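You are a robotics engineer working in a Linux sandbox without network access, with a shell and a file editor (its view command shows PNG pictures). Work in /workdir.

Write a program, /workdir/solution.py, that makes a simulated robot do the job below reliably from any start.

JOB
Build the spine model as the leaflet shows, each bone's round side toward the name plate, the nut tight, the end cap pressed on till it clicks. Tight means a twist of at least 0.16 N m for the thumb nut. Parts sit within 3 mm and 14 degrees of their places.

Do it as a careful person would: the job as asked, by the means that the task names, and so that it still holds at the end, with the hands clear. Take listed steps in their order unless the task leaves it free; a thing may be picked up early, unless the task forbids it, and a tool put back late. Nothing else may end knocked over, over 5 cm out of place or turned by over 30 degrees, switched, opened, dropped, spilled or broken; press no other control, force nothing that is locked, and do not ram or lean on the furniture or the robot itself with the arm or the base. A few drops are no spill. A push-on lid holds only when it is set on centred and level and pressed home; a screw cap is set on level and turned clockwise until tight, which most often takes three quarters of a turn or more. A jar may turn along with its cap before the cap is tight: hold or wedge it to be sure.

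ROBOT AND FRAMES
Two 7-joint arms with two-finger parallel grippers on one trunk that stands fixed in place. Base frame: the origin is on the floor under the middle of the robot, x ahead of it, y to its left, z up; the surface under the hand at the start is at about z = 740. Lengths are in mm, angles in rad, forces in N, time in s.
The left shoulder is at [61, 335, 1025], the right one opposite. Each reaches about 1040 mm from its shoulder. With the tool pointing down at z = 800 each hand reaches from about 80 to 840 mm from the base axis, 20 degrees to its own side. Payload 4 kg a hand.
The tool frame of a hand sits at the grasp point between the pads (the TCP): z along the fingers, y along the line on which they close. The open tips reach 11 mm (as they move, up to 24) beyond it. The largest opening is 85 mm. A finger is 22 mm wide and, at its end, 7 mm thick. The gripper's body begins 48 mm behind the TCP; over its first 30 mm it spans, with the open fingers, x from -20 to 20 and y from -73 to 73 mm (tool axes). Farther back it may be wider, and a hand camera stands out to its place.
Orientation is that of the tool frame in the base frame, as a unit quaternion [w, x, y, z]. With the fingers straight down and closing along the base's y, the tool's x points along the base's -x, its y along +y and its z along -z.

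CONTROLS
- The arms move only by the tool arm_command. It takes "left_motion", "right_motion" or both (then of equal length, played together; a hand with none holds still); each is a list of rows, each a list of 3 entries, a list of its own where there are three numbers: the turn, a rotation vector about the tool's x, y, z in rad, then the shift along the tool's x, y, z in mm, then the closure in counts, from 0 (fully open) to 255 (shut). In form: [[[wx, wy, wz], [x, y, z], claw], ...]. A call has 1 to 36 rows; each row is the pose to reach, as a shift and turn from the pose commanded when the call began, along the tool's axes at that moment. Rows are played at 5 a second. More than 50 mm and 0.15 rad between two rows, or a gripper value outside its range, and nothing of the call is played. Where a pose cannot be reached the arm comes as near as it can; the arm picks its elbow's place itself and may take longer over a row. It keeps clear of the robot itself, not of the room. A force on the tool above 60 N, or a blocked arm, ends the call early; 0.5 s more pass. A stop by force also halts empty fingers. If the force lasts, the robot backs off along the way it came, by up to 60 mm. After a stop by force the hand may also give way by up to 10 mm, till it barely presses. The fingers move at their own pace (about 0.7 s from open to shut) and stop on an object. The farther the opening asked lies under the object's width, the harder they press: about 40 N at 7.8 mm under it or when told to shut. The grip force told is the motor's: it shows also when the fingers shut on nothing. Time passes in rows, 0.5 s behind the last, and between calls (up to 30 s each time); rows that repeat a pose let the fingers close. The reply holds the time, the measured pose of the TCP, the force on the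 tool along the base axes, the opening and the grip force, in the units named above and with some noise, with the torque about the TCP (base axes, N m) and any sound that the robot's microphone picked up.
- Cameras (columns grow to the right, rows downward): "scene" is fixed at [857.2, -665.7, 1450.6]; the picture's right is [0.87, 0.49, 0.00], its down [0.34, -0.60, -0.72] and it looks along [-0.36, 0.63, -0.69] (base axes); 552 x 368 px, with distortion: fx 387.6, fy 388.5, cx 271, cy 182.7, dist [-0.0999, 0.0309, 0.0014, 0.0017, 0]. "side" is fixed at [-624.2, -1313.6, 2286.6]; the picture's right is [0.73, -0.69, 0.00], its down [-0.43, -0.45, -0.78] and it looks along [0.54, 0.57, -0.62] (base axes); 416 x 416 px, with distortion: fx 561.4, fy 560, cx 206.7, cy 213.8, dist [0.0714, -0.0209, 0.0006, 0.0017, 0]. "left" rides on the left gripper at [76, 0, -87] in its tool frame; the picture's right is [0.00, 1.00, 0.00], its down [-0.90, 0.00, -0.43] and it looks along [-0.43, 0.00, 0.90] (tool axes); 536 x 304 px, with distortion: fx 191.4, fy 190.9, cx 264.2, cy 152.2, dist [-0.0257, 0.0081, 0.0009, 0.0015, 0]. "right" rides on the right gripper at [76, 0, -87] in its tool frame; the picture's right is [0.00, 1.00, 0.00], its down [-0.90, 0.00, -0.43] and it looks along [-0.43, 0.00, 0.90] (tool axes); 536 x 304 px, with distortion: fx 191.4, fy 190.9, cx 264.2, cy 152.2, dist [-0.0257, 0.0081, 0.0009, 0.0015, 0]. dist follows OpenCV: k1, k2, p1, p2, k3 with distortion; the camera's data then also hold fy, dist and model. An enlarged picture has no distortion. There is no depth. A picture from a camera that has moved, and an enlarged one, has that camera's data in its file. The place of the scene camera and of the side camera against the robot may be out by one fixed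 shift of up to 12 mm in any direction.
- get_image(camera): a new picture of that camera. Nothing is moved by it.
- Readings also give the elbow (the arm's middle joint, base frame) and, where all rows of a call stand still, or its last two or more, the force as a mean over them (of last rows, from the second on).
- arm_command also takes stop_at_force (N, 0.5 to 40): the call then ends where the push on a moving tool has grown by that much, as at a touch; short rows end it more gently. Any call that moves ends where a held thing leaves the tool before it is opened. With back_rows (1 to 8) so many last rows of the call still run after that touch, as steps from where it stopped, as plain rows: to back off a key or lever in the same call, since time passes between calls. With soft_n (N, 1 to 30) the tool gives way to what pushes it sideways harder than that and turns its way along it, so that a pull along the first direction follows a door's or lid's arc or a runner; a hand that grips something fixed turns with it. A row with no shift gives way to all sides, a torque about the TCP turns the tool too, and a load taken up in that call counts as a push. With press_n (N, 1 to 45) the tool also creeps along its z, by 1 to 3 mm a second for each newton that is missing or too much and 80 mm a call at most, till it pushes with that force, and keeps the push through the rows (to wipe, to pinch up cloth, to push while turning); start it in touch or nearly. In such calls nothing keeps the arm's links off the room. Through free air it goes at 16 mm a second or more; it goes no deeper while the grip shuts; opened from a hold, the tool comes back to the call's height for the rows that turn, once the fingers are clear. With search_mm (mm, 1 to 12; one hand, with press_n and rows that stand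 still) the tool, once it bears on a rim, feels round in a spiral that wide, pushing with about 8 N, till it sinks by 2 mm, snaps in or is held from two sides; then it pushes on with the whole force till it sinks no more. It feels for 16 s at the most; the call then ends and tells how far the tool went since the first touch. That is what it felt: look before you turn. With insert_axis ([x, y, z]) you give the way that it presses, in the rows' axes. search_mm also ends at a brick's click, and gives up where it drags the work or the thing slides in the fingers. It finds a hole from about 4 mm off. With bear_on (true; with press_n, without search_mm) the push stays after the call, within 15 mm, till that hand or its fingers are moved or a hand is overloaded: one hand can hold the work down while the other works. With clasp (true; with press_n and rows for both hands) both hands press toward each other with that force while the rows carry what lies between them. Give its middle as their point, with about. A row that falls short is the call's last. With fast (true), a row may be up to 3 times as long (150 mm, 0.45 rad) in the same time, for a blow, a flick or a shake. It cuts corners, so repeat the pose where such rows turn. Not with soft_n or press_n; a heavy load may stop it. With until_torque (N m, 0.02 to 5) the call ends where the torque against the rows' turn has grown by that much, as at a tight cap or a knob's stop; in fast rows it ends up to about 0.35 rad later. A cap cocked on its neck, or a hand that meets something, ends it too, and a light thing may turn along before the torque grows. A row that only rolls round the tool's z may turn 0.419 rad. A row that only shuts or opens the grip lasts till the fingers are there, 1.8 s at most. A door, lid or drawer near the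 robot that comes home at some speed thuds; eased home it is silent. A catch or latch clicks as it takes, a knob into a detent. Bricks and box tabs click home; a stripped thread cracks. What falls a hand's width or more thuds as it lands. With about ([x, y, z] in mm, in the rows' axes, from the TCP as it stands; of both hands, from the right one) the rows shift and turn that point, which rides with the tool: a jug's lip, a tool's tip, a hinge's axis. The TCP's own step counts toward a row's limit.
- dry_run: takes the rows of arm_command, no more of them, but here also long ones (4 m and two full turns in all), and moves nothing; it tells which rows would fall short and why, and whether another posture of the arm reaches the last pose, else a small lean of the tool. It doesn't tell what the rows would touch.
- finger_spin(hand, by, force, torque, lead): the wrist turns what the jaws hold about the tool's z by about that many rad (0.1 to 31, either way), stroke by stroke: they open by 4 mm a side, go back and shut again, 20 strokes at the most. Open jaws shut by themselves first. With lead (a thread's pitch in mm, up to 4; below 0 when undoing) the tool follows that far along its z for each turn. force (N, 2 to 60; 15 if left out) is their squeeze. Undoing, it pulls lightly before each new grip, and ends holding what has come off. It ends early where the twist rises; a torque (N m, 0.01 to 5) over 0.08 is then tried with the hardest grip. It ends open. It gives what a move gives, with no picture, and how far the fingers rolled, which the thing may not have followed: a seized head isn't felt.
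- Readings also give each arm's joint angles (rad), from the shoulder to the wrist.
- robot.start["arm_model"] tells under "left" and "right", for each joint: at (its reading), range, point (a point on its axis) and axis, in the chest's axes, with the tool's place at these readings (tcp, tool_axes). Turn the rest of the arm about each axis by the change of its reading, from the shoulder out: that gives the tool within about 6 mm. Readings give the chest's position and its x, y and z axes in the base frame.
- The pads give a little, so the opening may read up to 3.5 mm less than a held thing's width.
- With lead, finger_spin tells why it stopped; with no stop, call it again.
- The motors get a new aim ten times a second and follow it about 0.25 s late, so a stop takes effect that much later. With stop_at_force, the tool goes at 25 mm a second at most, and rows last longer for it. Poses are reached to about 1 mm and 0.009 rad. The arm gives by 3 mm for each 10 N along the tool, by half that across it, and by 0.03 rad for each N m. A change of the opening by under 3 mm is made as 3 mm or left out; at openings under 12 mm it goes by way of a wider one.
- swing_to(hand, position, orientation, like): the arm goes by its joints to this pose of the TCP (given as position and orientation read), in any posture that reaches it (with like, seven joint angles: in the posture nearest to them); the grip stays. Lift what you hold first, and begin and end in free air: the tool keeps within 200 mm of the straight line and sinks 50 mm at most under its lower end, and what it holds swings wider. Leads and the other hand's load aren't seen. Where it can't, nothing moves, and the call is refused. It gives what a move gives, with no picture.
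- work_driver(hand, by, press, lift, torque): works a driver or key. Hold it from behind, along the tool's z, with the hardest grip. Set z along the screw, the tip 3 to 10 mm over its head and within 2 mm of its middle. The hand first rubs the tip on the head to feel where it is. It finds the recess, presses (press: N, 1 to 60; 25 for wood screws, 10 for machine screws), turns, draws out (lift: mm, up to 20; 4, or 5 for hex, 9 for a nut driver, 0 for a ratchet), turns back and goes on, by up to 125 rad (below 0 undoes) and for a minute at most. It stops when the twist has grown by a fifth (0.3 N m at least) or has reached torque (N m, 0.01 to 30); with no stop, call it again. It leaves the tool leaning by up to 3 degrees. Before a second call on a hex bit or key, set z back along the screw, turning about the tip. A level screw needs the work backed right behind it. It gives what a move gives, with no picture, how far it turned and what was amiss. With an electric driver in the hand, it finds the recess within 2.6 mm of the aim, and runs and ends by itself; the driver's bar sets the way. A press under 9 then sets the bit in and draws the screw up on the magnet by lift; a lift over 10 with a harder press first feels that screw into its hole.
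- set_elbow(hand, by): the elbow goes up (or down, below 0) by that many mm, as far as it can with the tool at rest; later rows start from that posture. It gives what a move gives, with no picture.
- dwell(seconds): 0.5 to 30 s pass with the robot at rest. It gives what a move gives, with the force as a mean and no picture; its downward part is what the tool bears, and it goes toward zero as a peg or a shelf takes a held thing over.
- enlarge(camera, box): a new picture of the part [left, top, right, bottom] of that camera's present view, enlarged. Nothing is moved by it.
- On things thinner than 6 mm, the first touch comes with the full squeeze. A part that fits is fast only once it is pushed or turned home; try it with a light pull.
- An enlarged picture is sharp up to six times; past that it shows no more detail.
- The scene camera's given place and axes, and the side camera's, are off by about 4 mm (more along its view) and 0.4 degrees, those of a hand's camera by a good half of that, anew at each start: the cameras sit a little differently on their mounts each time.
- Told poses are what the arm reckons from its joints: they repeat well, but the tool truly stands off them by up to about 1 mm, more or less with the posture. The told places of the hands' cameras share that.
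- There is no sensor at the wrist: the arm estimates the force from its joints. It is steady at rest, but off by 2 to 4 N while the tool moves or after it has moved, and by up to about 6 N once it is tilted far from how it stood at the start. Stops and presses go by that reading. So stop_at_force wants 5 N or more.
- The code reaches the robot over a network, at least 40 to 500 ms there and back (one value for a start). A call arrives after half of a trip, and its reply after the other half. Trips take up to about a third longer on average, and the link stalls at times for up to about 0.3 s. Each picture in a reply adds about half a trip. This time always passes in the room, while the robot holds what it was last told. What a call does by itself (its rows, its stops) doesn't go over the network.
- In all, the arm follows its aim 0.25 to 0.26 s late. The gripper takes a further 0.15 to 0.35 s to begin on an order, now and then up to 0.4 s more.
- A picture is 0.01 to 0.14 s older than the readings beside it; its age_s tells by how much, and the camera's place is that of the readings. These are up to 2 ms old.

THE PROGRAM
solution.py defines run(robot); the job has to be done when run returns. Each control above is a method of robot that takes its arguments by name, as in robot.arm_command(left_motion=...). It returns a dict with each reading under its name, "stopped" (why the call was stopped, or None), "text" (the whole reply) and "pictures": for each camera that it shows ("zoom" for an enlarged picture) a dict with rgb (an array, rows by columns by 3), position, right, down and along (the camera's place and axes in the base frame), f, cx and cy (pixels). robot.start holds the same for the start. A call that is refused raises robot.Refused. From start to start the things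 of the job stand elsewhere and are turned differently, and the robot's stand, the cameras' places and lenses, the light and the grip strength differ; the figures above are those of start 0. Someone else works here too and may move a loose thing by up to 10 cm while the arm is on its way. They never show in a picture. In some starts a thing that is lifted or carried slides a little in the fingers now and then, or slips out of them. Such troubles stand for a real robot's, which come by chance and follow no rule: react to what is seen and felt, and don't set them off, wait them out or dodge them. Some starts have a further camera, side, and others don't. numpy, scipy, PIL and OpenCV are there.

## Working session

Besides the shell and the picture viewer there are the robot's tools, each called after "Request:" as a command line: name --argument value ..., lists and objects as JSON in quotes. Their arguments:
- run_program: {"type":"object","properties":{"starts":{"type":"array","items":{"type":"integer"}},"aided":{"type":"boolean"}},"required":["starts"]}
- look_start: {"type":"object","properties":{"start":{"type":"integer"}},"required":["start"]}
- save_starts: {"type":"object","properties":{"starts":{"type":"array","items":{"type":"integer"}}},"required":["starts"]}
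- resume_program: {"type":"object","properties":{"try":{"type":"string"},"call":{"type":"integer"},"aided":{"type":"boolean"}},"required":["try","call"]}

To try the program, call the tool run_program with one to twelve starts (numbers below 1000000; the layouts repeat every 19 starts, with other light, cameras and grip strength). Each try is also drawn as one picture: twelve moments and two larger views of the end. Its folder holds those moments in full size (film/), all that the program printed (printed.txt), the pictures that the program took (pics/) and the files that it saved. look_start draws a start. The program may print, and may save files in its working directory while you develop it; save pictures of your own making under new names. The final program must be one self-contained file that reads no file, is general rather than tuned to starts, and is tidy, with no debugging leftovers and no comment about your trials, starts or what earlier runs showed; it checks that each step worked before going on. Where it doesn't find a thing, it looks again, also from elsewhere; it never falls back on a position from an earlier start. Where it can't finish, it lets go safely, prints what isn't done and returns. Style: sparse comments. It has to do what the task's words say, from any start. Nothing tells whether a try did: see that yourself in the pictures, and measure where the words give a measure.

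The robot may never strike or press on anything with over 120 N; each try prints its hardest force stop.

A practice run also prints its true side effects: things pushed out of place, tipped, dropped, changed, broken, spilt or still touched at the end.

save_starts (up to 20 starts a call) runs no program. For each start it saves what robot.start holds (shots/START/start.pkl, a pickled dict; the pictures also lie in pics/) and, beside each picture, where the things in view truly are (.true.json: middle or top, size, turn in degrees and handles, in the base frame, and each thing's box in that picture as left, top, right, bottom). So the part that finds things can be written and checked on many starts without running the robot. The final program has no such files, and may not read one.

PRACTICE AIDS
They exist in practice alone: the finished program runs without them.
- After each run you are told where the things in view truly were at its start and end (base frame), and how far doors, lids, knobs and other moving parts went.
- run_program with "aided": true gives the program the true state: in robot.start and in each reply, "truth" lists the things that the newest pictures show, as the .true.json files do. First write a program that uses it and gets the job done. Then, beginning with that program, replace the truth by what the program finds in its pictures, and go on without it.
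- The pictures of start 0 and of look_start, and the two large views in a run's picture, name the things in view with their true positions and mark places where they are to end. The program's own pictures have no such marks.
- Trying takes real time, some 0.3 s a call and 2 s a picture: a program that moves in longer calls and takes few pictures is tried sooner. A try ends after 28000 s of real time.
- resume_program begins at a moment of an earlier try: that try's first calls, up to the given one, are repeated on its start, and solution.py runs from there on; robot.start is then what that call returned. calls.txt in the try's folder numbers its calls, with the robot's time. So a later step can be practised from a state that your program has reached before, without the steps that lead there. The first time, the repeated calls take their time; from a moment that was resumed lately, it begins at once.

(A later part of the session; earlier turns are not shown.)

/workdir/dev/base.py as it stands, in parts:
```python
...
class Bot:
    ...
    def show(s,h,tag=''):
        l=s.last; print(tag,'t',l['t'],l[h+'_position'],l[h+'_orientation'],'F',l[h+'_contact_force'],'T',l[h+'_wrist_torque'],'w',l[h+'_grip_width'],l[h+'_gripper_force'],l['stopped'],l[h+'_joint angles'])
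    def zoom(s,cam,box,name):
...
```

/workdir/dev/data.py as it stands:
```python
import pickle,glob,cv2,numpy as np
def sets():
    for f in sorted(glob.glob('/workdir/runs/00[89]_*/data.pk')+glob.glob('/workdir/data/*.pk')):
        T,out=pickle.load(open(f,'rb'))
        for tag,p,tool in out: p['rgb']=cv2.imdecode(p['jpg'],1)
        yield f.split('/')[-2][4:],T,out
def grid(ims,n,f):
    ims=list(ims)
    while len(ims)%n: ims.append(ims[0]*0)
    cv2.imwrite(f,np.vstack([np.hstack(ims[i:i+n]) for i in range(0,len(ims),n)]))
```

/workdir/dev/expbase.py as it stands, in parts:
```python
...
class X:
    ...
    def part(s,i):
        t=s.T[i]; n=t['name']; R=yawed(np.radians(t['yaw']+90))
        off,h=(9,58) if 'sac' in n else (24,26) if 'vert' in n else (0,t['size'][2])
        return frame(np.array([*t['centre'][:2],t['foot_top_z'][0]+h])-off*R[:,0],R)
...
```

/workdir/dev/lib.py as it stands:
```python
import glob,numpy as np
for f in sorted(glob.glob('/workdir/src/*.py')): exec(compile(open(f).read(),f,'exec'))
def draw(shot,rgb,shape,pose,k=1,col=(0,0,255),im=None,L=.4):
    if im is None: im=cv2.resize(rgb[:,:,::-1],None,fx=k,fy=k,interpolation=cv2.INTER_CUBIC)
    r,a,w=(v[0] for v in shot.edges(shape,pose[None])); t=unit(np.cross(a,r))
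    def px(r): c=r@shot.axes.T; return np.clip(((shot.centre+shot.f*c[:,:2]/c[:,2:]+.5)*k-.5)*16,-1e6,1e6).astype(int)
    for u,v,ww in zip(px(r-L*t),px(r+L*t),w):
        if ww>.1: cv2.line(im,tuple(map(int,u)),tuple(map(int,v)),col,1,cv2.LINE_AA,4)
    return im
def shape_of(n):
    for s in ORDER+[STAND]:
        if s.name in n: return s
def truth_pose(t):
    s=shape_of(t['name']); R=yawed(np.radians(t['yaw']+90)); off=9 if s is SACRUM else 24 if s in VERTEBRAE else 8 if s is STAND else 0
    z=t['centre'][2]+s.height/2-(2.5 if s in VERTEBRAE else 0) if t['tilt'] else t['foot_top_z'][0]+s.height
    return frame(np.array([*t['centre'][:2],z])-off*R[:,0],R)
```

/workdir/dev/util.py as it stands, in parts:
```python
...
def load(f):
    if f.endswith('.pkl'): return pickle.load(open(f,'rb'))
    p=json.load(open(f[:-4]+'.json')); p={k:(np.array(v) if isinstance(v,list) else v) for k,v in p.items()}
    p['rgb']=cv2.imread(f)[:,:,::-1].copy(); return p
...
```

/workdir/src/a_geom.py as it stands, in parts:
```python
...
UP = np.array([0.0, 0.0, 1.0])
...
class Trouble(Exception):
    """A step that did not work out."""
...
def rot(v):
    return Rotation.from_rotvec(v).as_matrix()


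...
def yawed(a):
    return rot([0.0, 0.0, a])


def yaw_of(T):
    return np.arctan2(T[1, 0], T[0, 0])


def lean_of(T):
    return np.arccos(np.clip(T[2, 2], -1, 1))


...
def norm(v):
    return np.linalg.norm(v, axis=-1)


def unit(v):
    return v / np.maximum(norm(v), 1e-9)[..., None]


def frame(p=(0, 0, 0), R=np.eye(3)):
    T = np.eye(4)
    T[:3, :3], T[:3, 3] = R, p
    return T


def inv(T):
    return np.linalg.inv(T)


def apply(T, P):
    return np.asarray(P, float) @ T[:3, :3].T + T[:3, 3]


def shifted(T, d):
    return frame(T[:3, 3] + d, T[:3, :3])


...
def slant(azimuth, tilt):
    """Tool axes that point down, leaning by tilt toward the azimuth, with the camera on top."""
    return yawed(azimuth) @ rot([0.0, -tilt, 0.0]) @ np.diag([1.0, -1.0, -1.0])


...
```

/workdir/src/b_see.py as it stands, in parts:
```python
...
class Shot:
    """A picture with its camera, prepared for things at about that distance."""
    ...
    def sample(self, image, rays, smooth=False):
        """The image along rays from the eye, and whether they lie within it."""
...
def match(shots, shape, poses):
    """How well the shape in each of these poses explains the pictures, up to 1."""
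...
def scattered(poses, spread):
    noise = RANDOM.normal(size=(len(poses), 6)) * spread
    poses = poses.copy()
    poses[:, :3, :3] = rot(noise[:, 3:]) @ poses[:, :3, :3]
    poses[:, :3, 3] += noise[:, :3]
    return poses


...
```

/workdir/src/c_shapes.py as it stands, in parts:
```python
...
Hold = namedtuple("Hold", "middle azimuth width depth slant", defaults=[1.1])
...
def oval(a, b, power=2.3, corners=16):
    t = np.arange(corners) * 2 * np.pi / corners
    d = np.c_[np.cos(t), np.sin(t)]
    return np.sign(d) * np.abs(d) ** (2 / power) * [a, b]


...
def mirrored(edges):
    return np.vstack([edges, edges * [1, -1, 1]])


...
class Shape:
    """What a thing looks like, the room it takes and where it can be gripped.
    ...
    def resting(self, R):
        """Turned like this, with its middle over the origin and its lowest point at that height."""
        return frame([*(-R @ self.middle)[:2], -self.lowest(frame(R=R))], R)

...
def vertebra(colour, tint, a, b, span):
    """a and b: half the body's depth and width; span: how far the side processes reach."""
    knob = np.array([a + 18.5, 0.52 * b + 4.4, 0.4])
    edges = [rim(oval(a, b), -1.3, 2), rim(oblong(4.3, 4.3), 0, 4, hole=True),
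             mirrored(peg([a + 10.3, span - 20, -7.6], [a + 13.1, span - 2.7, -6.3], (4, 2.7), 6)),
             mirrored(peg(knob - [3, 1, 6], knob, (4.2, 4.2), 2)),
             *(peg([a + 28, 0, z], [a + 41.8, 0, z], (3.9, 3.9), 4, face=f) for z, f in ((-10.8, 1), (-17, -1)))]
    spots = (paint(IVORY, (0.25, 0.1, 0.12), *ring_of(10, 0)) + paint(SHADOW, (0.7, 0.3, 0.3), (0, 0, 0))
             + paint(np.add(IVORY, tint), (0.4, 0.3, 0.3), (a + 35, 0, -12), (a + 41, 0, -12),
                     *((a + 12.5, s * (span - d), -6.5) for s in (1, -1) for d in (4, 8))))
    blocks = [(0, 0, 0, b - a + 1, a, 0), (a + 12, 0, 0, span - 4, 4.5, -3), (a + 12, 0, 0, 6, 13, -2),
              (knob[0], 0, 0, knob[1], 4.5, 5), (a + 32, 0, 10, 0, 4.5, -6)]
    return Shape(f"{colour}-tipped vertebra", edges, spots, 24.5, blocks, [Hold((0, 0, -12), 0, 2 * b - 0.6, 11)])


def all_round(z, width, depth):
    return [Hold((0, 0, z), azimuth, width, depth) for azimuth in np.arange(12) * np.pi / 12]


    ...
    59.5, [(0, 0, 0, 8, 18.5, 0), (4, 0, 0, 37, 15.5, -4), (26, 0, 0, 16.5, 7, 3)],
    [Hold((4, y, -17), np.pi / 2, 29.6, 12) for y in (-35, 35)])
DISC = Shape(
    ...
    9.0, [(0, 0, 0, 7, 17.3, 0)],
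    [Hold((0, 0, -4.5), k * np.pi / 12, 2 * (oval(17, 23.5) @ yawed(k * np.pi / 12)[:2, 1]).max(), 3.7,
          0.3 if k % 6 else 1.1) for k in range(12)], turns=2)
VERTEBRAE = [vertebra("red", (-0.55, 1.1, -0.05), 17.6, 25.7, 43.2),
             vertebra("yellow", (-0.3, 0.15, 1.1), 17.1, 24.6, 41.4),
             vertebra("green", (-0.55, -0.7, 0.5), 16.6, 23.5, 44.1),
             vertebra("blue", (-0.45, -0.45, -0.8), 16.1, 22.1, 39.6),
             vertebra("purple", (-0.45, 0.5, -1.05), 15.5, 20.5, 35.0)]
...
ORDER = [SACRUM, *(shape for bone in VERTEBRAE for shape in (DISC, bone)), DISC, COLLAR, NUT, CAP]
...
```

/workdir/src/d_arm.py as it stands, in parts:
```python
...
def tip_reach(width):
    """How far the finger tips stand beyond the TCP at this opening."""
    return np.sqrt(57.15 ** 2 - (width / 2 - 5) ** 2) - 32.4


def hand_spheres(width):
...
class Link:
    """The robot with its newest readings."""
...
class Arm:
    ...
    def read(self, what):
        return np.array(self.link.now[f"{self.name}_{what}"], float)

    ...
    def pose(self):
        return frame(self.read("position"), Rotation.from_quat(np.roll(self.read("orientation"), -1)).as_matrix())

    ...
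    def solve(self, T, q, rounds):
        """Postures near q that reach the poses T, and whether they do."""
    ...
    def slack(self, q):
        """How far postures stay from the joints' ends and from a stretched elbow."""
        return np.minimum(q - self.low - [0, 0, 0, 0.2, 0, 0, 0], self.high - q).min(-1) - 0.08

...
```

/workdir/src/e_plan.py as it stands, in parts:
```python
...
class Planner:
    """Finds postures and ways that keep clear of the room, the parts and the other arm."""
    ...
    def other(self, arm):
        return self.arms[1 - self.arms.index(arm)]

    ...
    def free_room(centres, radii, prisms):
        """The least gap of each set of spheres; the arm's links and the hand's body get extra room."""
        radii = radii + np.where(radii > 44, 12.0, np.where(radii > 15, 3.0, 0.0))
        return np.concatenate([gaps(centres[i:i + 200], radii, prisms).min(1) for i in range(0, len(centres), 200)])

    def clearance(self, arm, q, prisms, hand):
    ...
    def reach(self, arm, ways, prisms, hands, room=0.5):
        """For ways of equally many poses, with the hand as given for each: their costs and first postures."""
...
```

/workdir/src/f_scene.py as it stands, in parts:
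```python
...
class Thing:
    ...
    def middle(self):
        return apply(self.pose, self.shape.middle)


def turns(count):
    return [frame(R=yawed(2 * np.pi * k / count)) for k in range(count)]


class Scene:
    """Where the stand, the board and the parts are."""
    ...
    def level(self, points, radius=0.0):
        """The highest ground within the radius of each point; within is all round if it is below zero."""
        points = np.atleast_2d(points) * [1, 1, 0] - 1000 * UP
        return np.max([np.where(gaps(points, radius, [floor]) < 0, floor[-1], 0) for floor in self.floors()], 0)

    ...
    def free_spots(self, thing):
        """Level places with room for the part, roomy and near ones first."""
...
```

```bash
cd /workdir && python3 - <<'E'
import re
p='src/c_shapes.py'; s=open(p).read()
s=s.replace('''    return Shape(f"{colour}-tipped vertebra", edges, spots, 24.5, blocks, [Hold((0, 0, -12), 0, 2 * b - 0.6, 11)])''',
'''    holds = [Hold((0, 0, -12), 0, 2 * b - 0.6, 11), Hold((0, 0, -12), np.pi, 2 * b - 0.6, 11, 0.3)]
    return Shape(f"{colour}-tipped vertebra", edges, spots, 24.5, blocks, holds)''')
s=s.replace("for azimuth in np.arange(12) * np.pi / 12]","for azimuth in np.arange(24) * np.pi / 12]")
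s=s.replace('''    [Hold((4, y, -17), np.pi / 2, 29.6, 12) for y in (-35, 35)])''',
'''    [Hold((4, 35 * wing, -17), way * np.pi / 2, 29.6, 12, 0.3 if way == wing else 1.1)
     for wing in (-1, 1) for way in (-1, 1)])''')
s=s.replace('''    [Hold((0, 0, -4.5), k * np.pi / 12, 2 * (oval(17, 23.5) @ yawed(k * np.pi / 12)[:2, 1]).max(), 3.7,
          0.3 if k % 6 else 1.1) for k in range(12)], turns=2)''',
'''    [Hold((0, 0, -4.5), k * np.pi / 6, 2 * (oval(17, 23.5) @ yawed(k * np.pi / 6)[:2, 1]).max(), 3.7,
          0.3 if k % 3 else 1.1) for k in range(12)], turns=2)''')
open(p,'w').write(s)
E
cat > src/g_grip.py <<'E'
# ---------------------------------------------------------------- grips
# A grip is the tool's pose in the part's frame. The rod has to pass the hand, so most grips are slanted.

Grip = namedtuple("Grip", "tool width cost")
Plan = namedtuple("Plan", "cost arm thing grip posture aside")
PITCHES = np.radians([-15, 0, 15, 30, 45, 52, 58])
PLAY, SQUEEZE = 10.0, 8.0


def grips(shape, pose):
    found = []
    up = UP if lean_of(pose) < 0.9 else pose[2, :3]
    for hold in shape.holds:
        across = yawed(hold.azimuth)[:, 1]
        askew = abs(pose[2, :3] @ across)
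        if askew > 0.5:
            continue
        ahead = unit(np.cross(across, up))
        for pitch in PITCHES[PITCHES < hold.slant]:
            R = np.array([ahead, across, np.cross(ahead, across)]).T @ slant(0, pitch)
            for share in (1, 0.6):
                depth, sin = share * hold.depth, abs(np.sin(pitch))
                from_edge = min(11, depth / (2 * sin + 1e-6))
                from_tip = (depth - from_edge * sin) / np.cos(pitch)
                tcp = hold.middle + R @ [np.sign(pitch) * (11 - from_edge), 0, from_tip - tip_reach(hold.width)]
                cost = abs(pitch - 0.3) + 2 * askew + 3 * (1 - share) + 0.8 * (hold.slant < 1)
                found.append(Grip(frame(tcp, R), hold.width, cost))
    return found


def above(T):
    """The pose from which the fingers come down beside the part."""
    across = T[:3, 1]
    return shifted(T, 60 * unit(UP - across[2] * across))


def picking_way(T):
    """Two places to look from, the place above the part, and the grip open and shut."""
    return [shifted(above(T), 28 * T[:3, 1]), shifted(above(T), -28 * T[:3, 1]), above(T), T, T]


def picking_hands(width):
    return [hand_spheres(w) for w in (OPEN, OPEN, width + PLAY, width + PLAY, width)]


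def laying_way(T):
    return [above(T), T, T]


def laying_hands(width):
    return [hand_spheres(w) for w in (width, width, width + PLAY)]


def threading_way(T, drop, radius):
    """Two places to look at the rod from, the way down along it to T, and the way off."""
    over, ahead = shifted(T, (drop + 12) * UP), unit((T[:3, 0] + T[:3, 2]) * [1, 1, 0])
    views = [shifted(over, side * np.cross(UP, ahead) - (radius + 25) * ahead) for side in (50, -50)]
    return [*views, over, shifted(T, drop / 2 * UP), T, T, T @ frame([0, 0, -55])]


def threading_hands(width):
    return [hand_spheres(width)] * 5 + [hand_spheres(width + PLAY)] * 2


class Chooser:
    """Chooses the hand and the grip for a part, and where to lay it if it has to be taken anew."""

    def __init__(self, planner, scene):
        self.planner, self.scene = planner, scene

    def threading(self, arm, thing, grip):
        """The cost, the way and the first posture for putting a part that is held so on the rod."""
        shape, seat = thing.shape, self.scene.seat(thing.shape)
        drop = self.scene.tip[2, 3] + shape.height - seat[2, 3]
        ways = [threading_way(seat @ turn @ grip.tool, drop, shape.radius) for turn in turns(shape.turns)]
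        costs, postures = self.planner.reach(arm, ways, self.scene.prisms(thing), threading_hands(grip.width))
        best = np.argmin(costs)
        return costs[best] + 3 * max(0, -ways[best][0][2, 0]), ways[best], postures[best]

    def pickings(self, thing, pose, offered, arms):
        """Plans for taking the part from this pose with one of these grips, the best first."""
        plans, prisms = [], self.scene.prisms(thing)
        for width in {grip.width for grip in offered}:
            alike = [grip for grip in offered if grip.width == width]
            ways = [picking_way(pose @ grip.tool) for grip in alike]
            for arm in arms:
                costs, postures = self.planner.reach(arm, ways, prisms, picking_hands(width))
                costs += RANDOM.uniform(0, 1.5 * thing.failures, len(costs))
                plans += [Plan(cost + grip.cost, arm, thing, grip, posture, None)
                          for cost, grip, posture in zip(costs, alike, postures) if np.isfinite(cost)]
        return sorted(plans, key=lambda plan: plan.cost)

    def direct(self, thing, pose, arms):
        """The best plan that takes the part from this pose straight to the rod, if there is one."""
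        seat, prisms, best = self.scene.seat(thing.shape), self.scene.prisms(thing), None

        def passes_rod(grip):
            hand = hand_spheres(grip.width)
            centres = np.array([apply(seat @ turn @ grip.tool, hand[:, :3]) for turn in turns(min(thing.shape.turns, 2))])
            return self.planner.free_room(centres, hand[:, 3], prisms).max() > 0.5

        plans = self.pickings(thing, pose, list(filter(passes_rod, grips(thing.shape, pose))), arms)
        for tried, plan in enumerate(plans[:40]):
            if best and (tried > 8 or plan.cost + 0.8 > best.cost):
                break
            cost = plan.cost + 0.5 * self.threading(plan.arm, thing, plan.grip)[0]
            if cost < (best.cost if best else np.inf):
                best = plan._replace(cost=cost)
        return best

    def laying(self, arm, thing, grip, poses):
        """The costs and first postures for laying the part down in these poses."""
        ways = [laying_way(pose @ grip.tool) for pose in poses]
        return self.planner.reach(arm, ways, self.scene.prisms(thing), laying_hands(grip.width))

    def by_regrip(self, thing, arms):
        """A plan that lays the part down where and how it is easier to take."""
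        shape = thing.shape
        plans = self.pickings(thing, thing.pose, grips(shape, thing.pose), arms)
        spots = self.scene.free_spots(thing)[:8]
        for lean in (0, np.pi / 2) if lean_of(thing.pose) > 2 else (0,):
            for spot in spots if plans else []:
                poses = [frame(spot) @ turn @ shape.resting(rot([0, lean, 0])) for turn in turns(12)]
                options = []
                for plan in plans[:6] + plans[6::len(plans) // 10 + 1]:
                    costs, postures = self.laying(plan.arm, thing, plan.grip, poses)
                    costs += 0.4 * np.abs(postures - plan.posture).max(1)
                    options += [(plan.cost + cost, k, plan) for k, cost in enumerate(costs) if np.isfinite(cost)]
                tested = set()
                for cost, k, plan in sorted(options, key=lambda option: option[0]):
                    if k not in tested and self.direct(thing, poses[k], self.planner.arms):
                        return plan._replace(cost=cost, aside=poses[k])
                    tested.add(k)
        return None

    def choose(self, things, arms):
        for make in (lambda thing: self.direct(thing, thing.pose, arms), lambda thing: self.by_regrip(thing, arms)):
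            plans = list(filter(None, map(make, things)))
            if plans:
                return min(plans, key=lambda plan: plan.cost + plan.thing.failures + lean_of(plan.thing.pose))
        raise Trouble(f"no hand can take the {things[0].shape.name} from where it lies")
E
cat > dev/fake.py <<'E'
from lib import *
import pickle,json
class FakeRobot:
    class Refused(Exception): pass
    def __init__(s,n): s.start=pickle.load(open(f'/workdir/shots/{n}/start.pkl','rb'))
def truth(n):
    T={}
    for f in glob.glob(f'/workdir/shots/{n}/pics/*.true.json'):
        for t in json.load(open(f))['things']: T[(t['name'],tuple(t['centre']))]=t
    return list(T.values())
def true_scene(n):
    T=truth(n); sc=Scene(); st=[t for t in T if 'stand' in t['name']][0]
    sc.stand=frame([st['centre'][0]-8,st['centre'][1],762.5]); sc.board=sc.stand@frame([58,0,-13.5])
    for t in T:
        if t is st: continue
        s=shape_of(t['name']); P=truth_pose(t)
        if t['tilt']:
            c=np.array(t['centre']); best=None
            if t['tilt']>80: R=rot([0,np.pi/2,0]); R=yawed(np.radians(t['yaw']))@R; P=frame([*c[:2],740])@s.resting(R)
            else:
                for a in np.arange(24)*np.pi/12:
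                    R=rot(np.radians(t['tilt'])*np.array([np.cos(a),np.sin(a),0]))@P[:3,:3]
                    Q=frame(c-R@(s.middle+[0,0,2.5*(s in VERTEBRAE)]),R)
                    pts=apply(Q,np.vstack([[x+r*np.cos(w)+k*aa,y+r*np.sin(w)+k*b,-s.height] for x,y,aa,b,r,top in s.blocks[:1] for w in np.arange(12)*np.pi/6 for k in (-1,1)]))
                    pen=np.maximum(sc.level(pts)-pts[:,2],0).sum()
                    if best is None or pen<best[0]: best=(pen,Q)
                P=best[1]
        sc.loose.append(Thing(s,P))
    return sc
E
cat > dev/t2.py <<'E'
from fake import *
import sys,time
for n in map(int,sys.argv[1:]):
    link=Link(FakeRobot(n)); arms=[Arm(link,'left'),Arm(link,'right')]; pl=Planner(arms); sc=true_scene(n); ch=Chooser(pl,sc)
    def put(a,q): link.now[a.name+'_joint angles']=q
    for a in arms:
        c,q=pl.reach(a,[[frame([330,a.side*340,1100],slant(np.pi,0))]],sc.prisms(),[hand_spheres(85)]); put(a,q[0]); a.resting=q[0]
    out=[];T0=time.time();legs=[]
    def route(a,q):
        t=time.time()
        try: r=pl.route(a,q,sc.prisms()); legs.append(len(r))
        except Trouble as e: out.append('NOROUTE')
        put(a,q)
    for s in ORDER:
        for k in range(3):
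            t0=time.time()
            try: p=ch.choose([t for t in sc.loose if t.shape is s],arms)
            except Trouble as e: out.append('FAIL '+s.name); sc.loose.remove([t for t in sc.loose if t.shape is s][0]); break
            a=p.arm; o=pl.other(a)
            if np.abs(o.joints-o.resting).max()>.01: route(o,o.resting)
            route(a,p.posture)
            out.append(f"{s.name[:3]}{a.name[0].upper()}{np.degrees(np.arccos(-p.grip.tool[2,2])):.0f}"+('*' if p.aside is not None else '')+(f'({time.time()-t0:.0f}s)' if time.time()-t0>3 else ''))
            if p.aside is not None: p.thing.pose=p.aside; continue
            sc.loose.remove(p.thing); a.load=np.c_[apply(inv(p.grip.tool),s.balls[:,:3]),s.balls[:,3]]
            c,way,q=ch.threading(a,p.thing,p.grip); route(a,q); a.load=np.zeros((0,4))
            for T in way: q=a.solve(T,q[None],6)[0][0]
            put(a,q); break
        sc.stack.append(s)
    print(n,' '.join(out),f'{time.time()-T0:.0f}s',''.join(map(str,legs)),flush=True)
E
export OMP_NUM_THREADS=1 OPENBLAS_NUM_THREADS=1; timeout 500 dev/py dev/t2.py 0 1
```

```text
0 sacR45 disR52 redL15* redR58 disR52 yelR52 disR52 greL52 disL30 bluL30 disR15 FAIL purple-tipped vertebra disR15 steR15 thuR15 endR15 7s 121221112233221213112121122222312
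1 sacR45 disR52 redL15* redL52 disL52 yelR52 disR52 greL52 disL30 bluR30 disR15 purL15 disR45 steR0 thuR15 endR0 7s 1311112312222333131112221311132222223
```

```bash
cd /workdir && export OMP_NUM_THREADS=1 OPENBLAS_NUM_THREADS=1; (timeout 500 dev/py dev/t2.py 2 3 4 5 6 7 8 9 10 > /tmp/a.txt 2>&1 &  timeout 500 dev/py dev/t2.py 11 12 13 14 15 16 17 18 > /tmp/b.txt 2>&1; wait); cat /tmp/a.txt /tmp/b.txt
```

```text
2 sacR45 disR52 redR15* redL52 disR52 yelR15* yelR52 disL52 greL52 disR30 bluL30 disR15 purL15 disR15 steR0 thuR15 endR15 7s 1111111221111321112211112111111122332222
3 sacR45 disR52 redR52 disR52 yelR15* yelR52 disR52 greL52 disL30 bluL30 disR15 FAIL purple-tipped vertebra disR15 steL30 thuR30 endR30 7s 121132332322221213221113322211322
4 sacR15* sacR45 disR52 redL52 disL52 yelR52 disR52 greL0* greL52 disL45 bluL30 disL30 purL30 disR15 steL58 thuL45 endR15 11s 12112312322132321132221322211223222122
5 sacR0* sacR45 disR52 redR52 disR52 yelR52 disR52 greL52 disL45 bluL0* bluL30 disR15 purL15 disR15 steL30 thuL15 endL15 9s 1111222113323112123222111112132212232
6 sacR0* sacR45 disR52 redL15* redL52 disL52 yelR15* yelL58 disL52 greL30* greL52 disL30 bluL30 disR15 purL0 disL15 steL15 thuL30 endL30 10s 123121122122112322221111221111123223212
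7 sacL52* sacR45 disR52 redL15* redL52 disL52 yelR52 disR52 greR52 disR30 bluL30 disL15 FAIL purple-tipped vertebra disL15 steR45 thuL15 endL15 8s 223312112211113212222212122211212232
8 sacL45 disL52 NOROUTE redL52 disL52 yelL58 disL52 greL52 disL45 bluL30 disR15 purR45 disR15 steR15 FAIL thumb nut endR15 8s 2253211452221122121132322312
9 sacL45 disL52 FAIL red-tipped vertebra disL52 yelR15* yelR52 disR52 FAIL green-tipped vertebra disR30 bluL30 disR15 purR45 disR15 steL30 thuR15 FAIL end cap 7s 323211213222213111112233122112
10 sacL58 NOROUTE disL52 redR52 disR52 yelR15* yelR52 disR52 greL45 disR30 bluL15* bluL30 disR30 purL15* purL30 disR15 steR30 FAIL thumb nut endR15 10s 3111222232322313213211111321111114222
11 sacR45 disR52 redL0* redL52 disL52 yelR15* yelR0* yelR52 disR52 greL15* greL52 disL30 bluL0* bluL30 disR15 purR52 disR15 steR15 thuR0 endR15 13s 121221121111133311112133122112222332213
12 sacL45 disL52 redL15* redL52 disL52 yelR15* yelL58 disL52 greL15* greL52 disL45 bluL30 disR15 purL15 disL15 steL30 thuL15 FAIL end cap 9s 32112322221133122221111211112222222
13 sacR45 disR52 redR58 disR52 yelR52 disR52 greL15* greR58 NOROUTE disR30 bluR30 disR15 FAIL purple-tipped vertebra disR15 steR15 thuR15 endR15 9s 232232333221311322113211321312
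14 sacR15* sacR45 disR52 redL15* redR52 disR52 yelR0* yelR52 disR52 greL15* NOROUTE greR58 disR30 bluL30 disR15 purL30 disR15 steR0 thuR15 endR45 13s 12113211322221222211322112111111111223222
15 sacL45 disL52 redL52 disL52 yelR0* yelR52 disR52 greL52 disL52 bluL15* bluL30 disR15 purL15* purL15 disR15 steR15 thuR15 endR15 10s 22233222212332211241221131111113222223
16 sacL0* sacL45 disL52 redL52 disL52 yelR52 disR52 greR52 disR30 bluL30 disL15 purL15 disL15 steL0 thuL15 endL15 8s 221322212212222232112112222231232
17 sacL52 disL52 redR58 disR52 yelR52 disR52 greL52 disL30 bluL30 disR15 purL15 disL15 steL15 thuL0 endL15 9s 3323212112233113222121111223222222
18 sacL52 NOROUTE disL52 NOROUTE redL52 disL52 NOROUTE FAIL yellow-tipped vertebra disL52 greR52 disR30 bluR30 disR15 purL15 disR15 steR45 thuR30 FAIL end cap 8s 32325121112322221122112222
```

```bash
cd /workdir && cat > dev/t3.py <<'E'
from fake import *
import sys,time
for n,nm in [(0,'pur'),(3,'pur'),(7,'pur'),(13,'pur'),(8,'thu'),(10,'thu'),(9,'red'),(9,'gre'),(9,'end'),(12,'end'),(18,'end'),(18,'yel')]:
    link=Link(FakeRobot(n)); arms=[Arm(link,'left'),Arm(link,'right')]; pl=Planner(arms); sc=true_scene(n); ch=Chooser(pl,sc)
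    for a in arms:
        c,q=pl.reach(a,[[frame([330,a.side*340,1100],slant(np.pi,0))]],sc.prisms(),[hand_spheres(85)]); link.now[a.name+'_joint angles']=q[0]; a.resting=q[0]
    for s in ORDER:
        th=[t for t in sc.loose if t.shape is s][0]
        if s.name.startswith(nm): break
        sc.loose.remove(th); sc.stack.append(s)
    pr=sc.prisms(th); G=grips(s,th.pose)
    print(n,nm,'pos',th.middle.round(),'rel board',apply(inv(sc.board),th.middle).round(),'yaw',round(np.degrees(yaw_of(th.pose))),'grips',len(G),'picks',len(ch.pickings(th,th.pose,G,arms)))
    from collections import Counter
    why=Counter()
    for g in G:
        way=picking_way(th.pose@g.tool); hands=picking_hands(g.width); bad=None
        for k in range(5):
            h=hands[k]; c=apply(way[k],h[:,:3])[None]
            d=[pl.free_room(c,h[:,3],[p])[0] for p in pr]
            if min(d)<.5: bad=('hand',k,int(np.argmin(d)))
        if not bad:
            for a in arms:
                i,q=a.postures(way[0][None])
                if not len(q): why[(a.name,'ik0')]+=1; continue
                r=None
                for k in range(5):
                    q,ok=a.solve(way[k],q,5); ok&=a.slack(q)>0
                    if not ok.any(): r=('ik',k); break
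                    q=q[ok]; ok=pl.clearance(a,q,pr,hands[k][hands[k][:,3]>15])>.5
                    if not ok.any(): r=('clear',k); break
                    q=q[ok]
                why[(a.name,r)]+=1
        else: why[bad]+=1
    print('   ',dict(why))
E
dev/py dev/t3.py
```

```text
0 pur pos [635. 351. 761.] rel board [ 25. 334.  12.] yaw 0 grips 20 picks 0
    {('hand', 4, 11): 20}
3 pur pos [773. 236. 761.] rel board [113. 269.  12.] yaw 90 grips 20 picks 0
    {('left', 'ik0'): 8, ('right', 'ik0'): 14, ('hand', 0, 3): 6, ('left', ('ik', 1)): 6}
7 pur pos [690. 394. 761.] rel board [ 80. 327.  12.] yaw -168 grips 20 picks 0
    {('hand', 4, 11): 10, ('hand', 4, 4): 8, ('hand', 4, 3): 2}
13 pur pos [738.  65. 761.] rel board [128. 198.  12.] yaw -93 grips 20 picks 0
    {('hand', 1, 3): 3, ('hand', 3, 2): 4, ('hand', 4, 2): 10, ('hand', 0, 3): 3}
8 thu pos [767. -82. 752.] rel board [157. -99.   3.] yaw -142 grips 196 picks 0
    {('hand', 4, 4): 153, ('hand', 4, 2): 5, ('hand', 4, 3): 38}
10 thu pos [ 727. -129.  756.] rel board [67.  4.  6.] yaw -159 grips 336 picks 0
    {('hand', 4, 45): 19, ('hand', 4, 39): 13, ('hand', 4, 33): 6, ('hand', 4, 4): 54, ('hand', 4, 36): 6, ('hand', 4, 30): 27, ('hand', 0, 45): 9, ('hand', 1, 4): 4, ('left', 'ik0'): 35, ('right', 'ik0'): 38, ('hand', 4, 21): 41, ('hand', 0, 44): 2, ('hand', 4, 3): 4, ('hand', 0, 26): 1, ('hand', 0, 24): 1, ('hand', 0, 30): 8, ('left', ('ik', 1)): 6, ('hand', 0, 32): 1, ('hand', 0, 18): 2, ('right', ('ik', 1)): 3, ('hand', 4, 18): 8, ('hand', 4, 20): 10, ('hand', 0, 39): 4, ('hand', 4, 19): 7, ('hand', 4, 25): 1, ('hand', 4, 27): 6, ('hand', 4, 32): 1, ('hand', 4, 38): 1, ('hand', 4, 29): 2, ('hand', 4, 23): 4, ('hand', 4, 17): 4, ('hand', 4, 37): 2, ('hand', 4, 34): 3, ('hand', 1, 39): 4, ('hand',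 4, 42): 2, ('hand', 4, 24): 2, ('hand', 1, 45): 12, ('hand', 1, 26): 6, ('hand', 1, 31): 1, ('hand', 1, 36): 2, ('hand', 1, 24): 2, ('hand', 1, 32): 1, ('hand', 1, 21): 6, ('hand', 1, 44): 2, ('hand', 0, 4): 2, ('hand', 4, 26): 2}
9 red pos [734. 150. 761.] rel board [124. 183.  12.] yaw 86 grips 20 picks 0
    {('hand', 0, 3): 7, ('hand', 4, 2): 7, ('hand', 1, 3): 6}
9 gre pos [426.  56. 752.] rel board [-184.   89.    3.] yaw 90 grips 20 picks 0
    {('hand', 3, 9): 19, ('hand', 4, 9): 1}
9 end pos [772.  14. 747.] rel board [162.  47.  -2.] yaw 92 grips 126 picks 0
    {('hand', 4, 3): 19, ('hand', 4, 2): 55, ('hand', 4, 4): 40, ('hand', 4, 45): 4, ('hand', 4, 9): 8}
12 end pos [660.  65. 757.] rel board [50. -2.  8.] yaw 119 grips 336 picks 0
    {('hand', 4, 21): 8, ('hand', 4, 39): 75, ('hand', 1, 45): 4, ('left', 'ik0'): 13, ('right', 'ik0'): 15, ('hand', 0, 4): 2, ('hand', 4, 3): 4, ('hand', 4, 38): 4, ('hand', 4, 4): 48, ('hand', 4, 33): 7, ('hand', 4, 24): 2, ('hand', 4, 43): 4, ('hand', 4, 30): 19, ('hand', 4, 44): 2, ('hand', 0, 45): 6, ('hand', 4, 42): 9, ('hand', 4, 19): 16, ('left', ('ik', 1)): 2, ('hand', 1, 4): 2, ('hand', 0, 24): 2, ('hand', 0, 20): 6, ('hand', 4, 20): 13, ('hand', 0, 19): 5, ('hand', 0, 25): 1, ('hand', 0, 42): 1, ('hand', 4, 18): 10, ('hand', 0, 39): 4, ('hand', 4, 25): 2, ('hand', 4, 14): 8, ('hand', 4, 36): 8, ('hand', 4, 27): 6, ('hand', 4, 29): 4, ('hand', 4, 17): 10, ('hand', 4, 46): 2, ('hand', 4, 28): 3, ('hand', 4, 34): 1, ('hand', 1, 39): 5, ('hand', 4, 31): 2, ('hand', 4, 15): 1, ('hand', 1, 36): 1, ('hand', 1, 19): 5, ('hand', 1, 25): 1, ('hand', 1, 24): 2, ('hand', 1, 20): 4, ('hand', 1, 18): 2}
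18 end pos [721. -78. 757.] rel board [61.  5.  8.] yaw 67 grips 336 picks 0
    {('hand', 1, 30): 6, ('hand', 1, 24): 7, ('hand', 4, 39): 43, ('hand', 4, 21): 39, ('hand', 4, 20): 3, ('hand', 4, 18): 12, ('hand', 1, 26): 3, ('hand', 1, 31): 1, ('hand', 1, 25): 2, ('left', 'ik0'): 34, ('right', 'ik0'): 34, ('hand', 4, 32): 2, ('hand', 0, 4): 4, ('hand', 4, 4): 51, ('hand', 4, 3): 3, ('hand', 4, 30): 19, ('hand', 1, 45): 3, ('hand', 4, 45): 17, ('hand', 4, 26): 2, ('hand', 4, 33): 6, ('hand', 4, 25): 3, ('hand', 4, 42): 3, ('hand', 0, 45): 3, ('hand', 1, 4): 4, ('hand', 0, 24): 4, ('hand', 0, 30): 10, ('left', ('ik', 1)): 2, ('hand', 0, 25): 2, ('right', ('ik', 1)): 2, ('hand', 4, 19): 12, ('hand', 4, 36): 10, ('hand', 4, 44): 1, ('hand', 4, 29): 5, ('hand', 4, 27): 6, ('hand', 4, 46): 1, ('hand', 4, 17): 3, ('hand', 4, 23): 3, ('hand', 4, 37): 2, ('hand', 4, 34): 3, ('hand', 4, 22): 2}
18 yel pos [ 719. -409.  761.] rel board [  59. -326.   12.] yaw -7 grips 20 picks 0
    {('hand', 4, 10): 6, ('hand', 3, 10): 14}
```

```bash
cd /workdir && cat > /tmp/t4.py <<'E'
from fake import *
for n,nm in [(10,'thu')]:
    link=Link(FakeRobot(n)); arms=[Arm(link,'left'),Arm(link,'right')]; pl=Planner(arms); sc=true_scene(n); ch=Chooser(pl,sc)
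    for s in ORDER:
        th=[t for t in sc.loose if t.shape is s][0]
        if s.name.startswith(nm): break
        sc.loose.remove(th); sc.stack.append(s)
    pr=sc.prisms(th); G=grips(s,th.pose)
    for g in G[::2]:
        T=th.pose@g.tool; pitch=np.degrees(np.arccos(-T[2,2])); az=np.degrees(np.arctan2(T[1,2],T[0,2]))
        if pitch<40 or not 30<az<130: continue
        way=picking_way(T); h=hand_spheres(g.width); c=apply(T,h[:,:3])[None]
        d=[pl.free_room(c,h[:,3],[p])[0] for p in pr]
        a=arms[1]; w=way[0][:3,3]-310*way[0][:3,2]-a.points[1]
        print(round(pitch),round(az),round(min(d),1),np.argmin(d),len(a.postures(way[0][None])[1]),round(norm(w)))
a=arms[1]; print(a.points,a.tool[:3,3],a.low,a.high)
E
dev/py /tmp/t4.py
```

```text
45 36 -28.5 30 7 500
52 36 -32.0 30 9 476
58 36 -24.5 30 10 460
45 51 -16.5 19 9 543
52 51 -19.1 19 8 526
58 51 -18.0 19 9 515
45 66 -4.8 20 9 598
52 66 -6.0 20 9 588
58 66 -6.9 18 9 582
45 81 3.3 9 9 658
52 81 3.3 9 9 654
58 81 3.2 9 9 654
45 96 3.3 9 9 717
52 96 3.3 9 9 720
58 96 3.2 9 2 724
45 111 3.3 9 0 773
52 111 3.3 9 0 782
58 111 3.2 9 0 790
45 126 -2.4 4 0 823
52 126 -15.6 4 0 837
58 126 -30.0 3 0 849
[[  60.1 -330.1  896.6]
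 [  62.5 -334.9 1025. ]
 [ 116.9 -315.5 1227.4]
 [ 171.7 -285.  1428.3]
 [ 351.6 -389.3 1412.5]
 [ 441.5 -444.8 1405.2]
 [ 441.8 -444.9 1237.8]] [ 442.  -445.  1095.7] [-3.05433 -2.19911 -3.05433  0.03491 -3.05433 -2.04204 -3.05433] [3.05433 2.19911 3.05433 2.53073 3.05433 2.04204 3.05433]
```

```bash
cd /workdir && dev/py - <<'E'
import cv2,numpy as np
from data import grid
ims=[]
for s in (3,8,9,13,10,7):
    im=cv2.imread(f'shots/{s}/pics/000_scene.png'); cv2.putText(im,str(s),(5,20),0,.7,(0,0,255),2); ims.append(im)
grid(ims,2,'/tmp/a.png')
E
```

```text
(no output)
```

View /tmp/a.png

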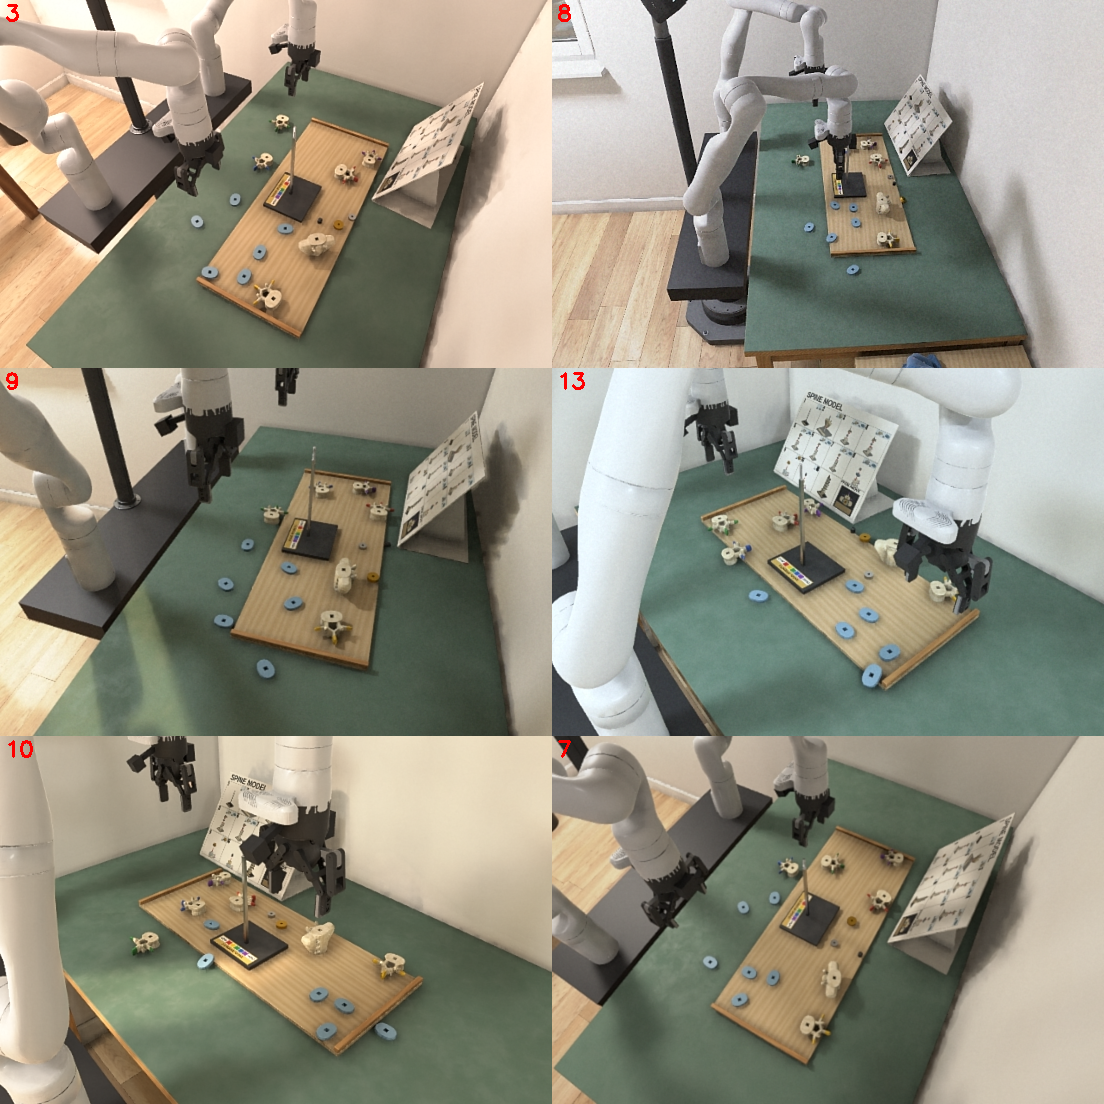

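```bash
cd /workdir && dev/py - <<'E'
from data import *
ims=[]
for name,T,out in sets():
    sv=[p for tag,p,tool in out if tag==('survey','left')]
    im=sv[0]['rgb'][:,:,::-1].copy(); cv2.putText(im,name,(5,20),0,.7,(0,0,255),2); ims.append(cv2.resize(im,(536,306)))
grid(ims[:6],2,'/tmp/a.png')
E
```

```text
(no output)
```

View /tmp/a.png

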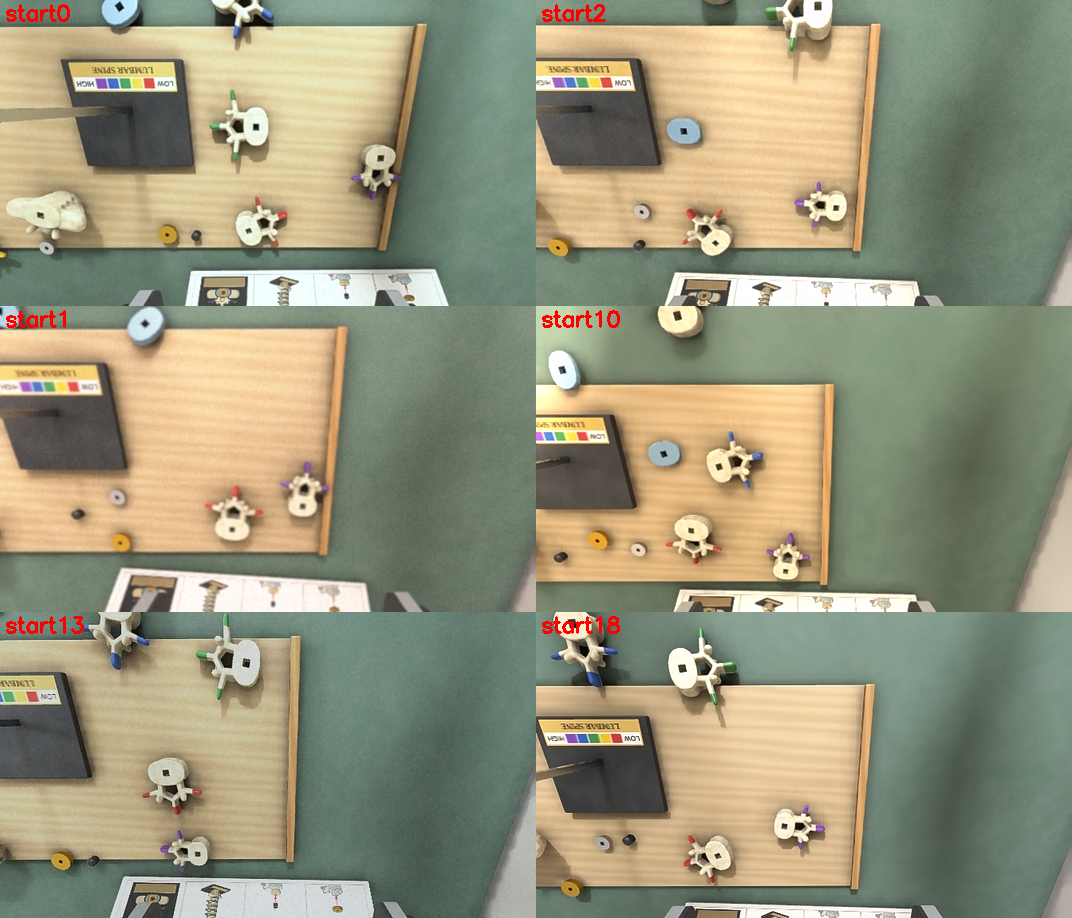

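```bash
cd /workdir && cat > /tmp/t5.py <<'E'
from lib import *
from data import *
for name,T,out in sets():
    S=truth_pose(T[-1])
    for tag,p,tool in out:
        if tag==('survey','left'): break
    sh=Shot(p,tool,np.zeros(3),430)
    # top-down resample at z=742
    X,Y=np.meshgrid(np.arange(150,330,1.),np.arange(-100,600,1.),indexing='ij')
    P=np.stack([X+S[0,3],Y+S[1,3],X*0+741],-1)
    im,ins=sh.sample(p['rgb'],(P-sh.eye).astype(np.float32),True)
    b=(im.min(-1)>150)&ins
    b[:62]=0
    cols=[j for j in range(700) if b[:,j].any()]
    first=np.array([np.argmax(b[:,j]) for j in cols]); cols=np.array(cols)
    k=first<np.median(first)+22
    a=np.polyfit(cols[k][15:-15]-100,first[k][15:-15]+150,1)
    print(name,'y',cols[k][0]-100,cols[k][-1]-100,'x at mid',np.polyval(a,(cols[k][0]+cols[k][-1])/2-100).round(),'yaw',np.degrees(-a[0]).round(1))
    cv2.imwrite(f'/tmp/l_{name}.png',im[::-1,::-1,::-1])
grid([cv2.imread(f) for f in sorted(glob.glob('/tmp/l_*.png'))][:8],2,'/tmp/a.png')
E
dev/py /tmp/t5.py
```

```text
start0 y 41 482 x at mid 253.0 yaw 0.5
start2 y 38 481 x at mid 263.0 yaw -5.1
start1 y 5 452 x at mid 252.0 yaw -4.1
start10 y 98 557 x at mid 238.0 yaw -1.7
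start13 y 67 507 x at mid 243.0 yaw -2.8
start18 y 25 528 x at mid 254.0 yaw -1.3
start27 y 51 501 x at mid 252.0 yaw 3.8
start28 y 35 475 x at mid 257.0 yaw -5.7
start6 y 44 492 x at mid 240.0 yaw 2.8
```

View /tmp/a.png

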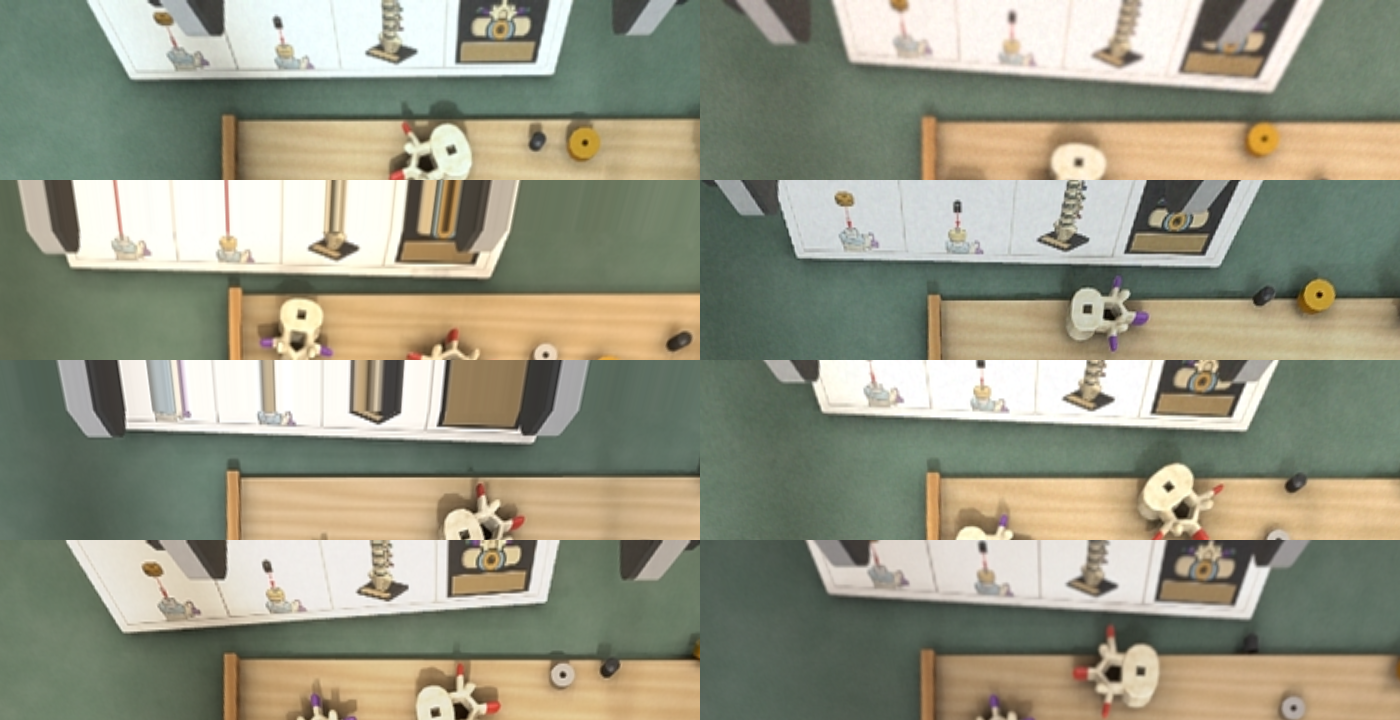

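```bash
cd /workdir && cat > /tmp/t6.py <<'E'
from fake import *
from data import grid
def leaf(W,H,lean):
    u=np.array([np.cos(lean),0,np.sin(lean)]); y=np.array([0,W/2,0]); z=np.array([0,0,2.])
    return Shape('l',[peg(z-y,z+y,(0,0),40,False),peg(z-y+H*u,z+y+H*u,(0,0),30,False),mirrored(peg(z+y,z+y+H*u,(0,0),30,False))])
ims=[]
for n,x,y,yaw in ((13,243,280,-2.8),(0,253,258,.5),(2,263,255,-5.1),(8,252,270,3.8)):
    st=pickle.load(open(f'shots/{n}/start.pkl','rb')); sc=true_scene(n); shots=[]
    for cam in ('scene','side'):
        if cam not in st['pictures']: continue
        p=dict(st['pictures'][cam]); j=json.load(open(f'shots/{n}/pics/000_{cam}.json'))
        K=np.array([[p['f'],0,p['cx']],[0,j.get('fy',p['f']),p['cy']],[0,0,1]]); K2=K.copy(); K2[1,1]=p['f']
        p['rgb']=cv2.undistort(p['rgb'],K,np.array(j['dist']),None,K2)
        shots.append(Shot(p,np.eye(4),np.zeros(3),norm(np.array(p['position'])-[850,200,800])/3)); shots[-1].rgb=p['rgb']
    P=frame([sc.stand[0,3]+x,sc.stand[1,3]+y,740],yawed(np.radians(yaw))); res=[]
    for H in (280,295,310,325):
        for lean in (50,55,60,65,70):
            s=leaf(425,H,np.radians(lean)); poses=scattered(np.tile(P,(1500,1,1)),np.array([6,8,4,0,0,.01])); m=match(shots,s,poses); res.append((m.max(),H,lean,poses[m.argmax()]))
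    res.sort(key=lambda r:-r[0]); print(n,[(round(r[0],2),*r[1:3]) for r in res[:4]],(res[0][3]-P)[:3,3].round())
    ims.append(draw(shots[0],shots[0].rgb,leaf(425,res[0][1],np.radians(res[0][2])),res[0][3],L=4))
grid(ims,2,'/tmp/a.png')
E
dev/py /tmp/t6.py
```

```text
13 [(np.float64(0.47), 280, 60), (np.float64(0.46), 295, 60), (np.float64(0.45), 310, 60), (np.float64(0.43), 280, 65)] [-10.  12.   4.]
0 [(np.float64(0.58), 310, 60), (np.float64(0.57), 295, 60), (np.float64(0.56), 280, 60), (np.float64(0.52), 325, 60)] [ 2. -7.  6.]
2 [(np.float64(0.66), 310, 60), (np.float64(0.62), 295, 55), (np.float64(0.59), 280, 55), (np.float64(0.58), 295, 60)] [ 5. 16. -7.]
8 [(np.float64(0.57), 295, 60), (np.float64(0.55), 310, 60), (np.float64(0.52), 280, 60), (np.float64(0.51), 295, 55)] [-5. -7.  8.]
```

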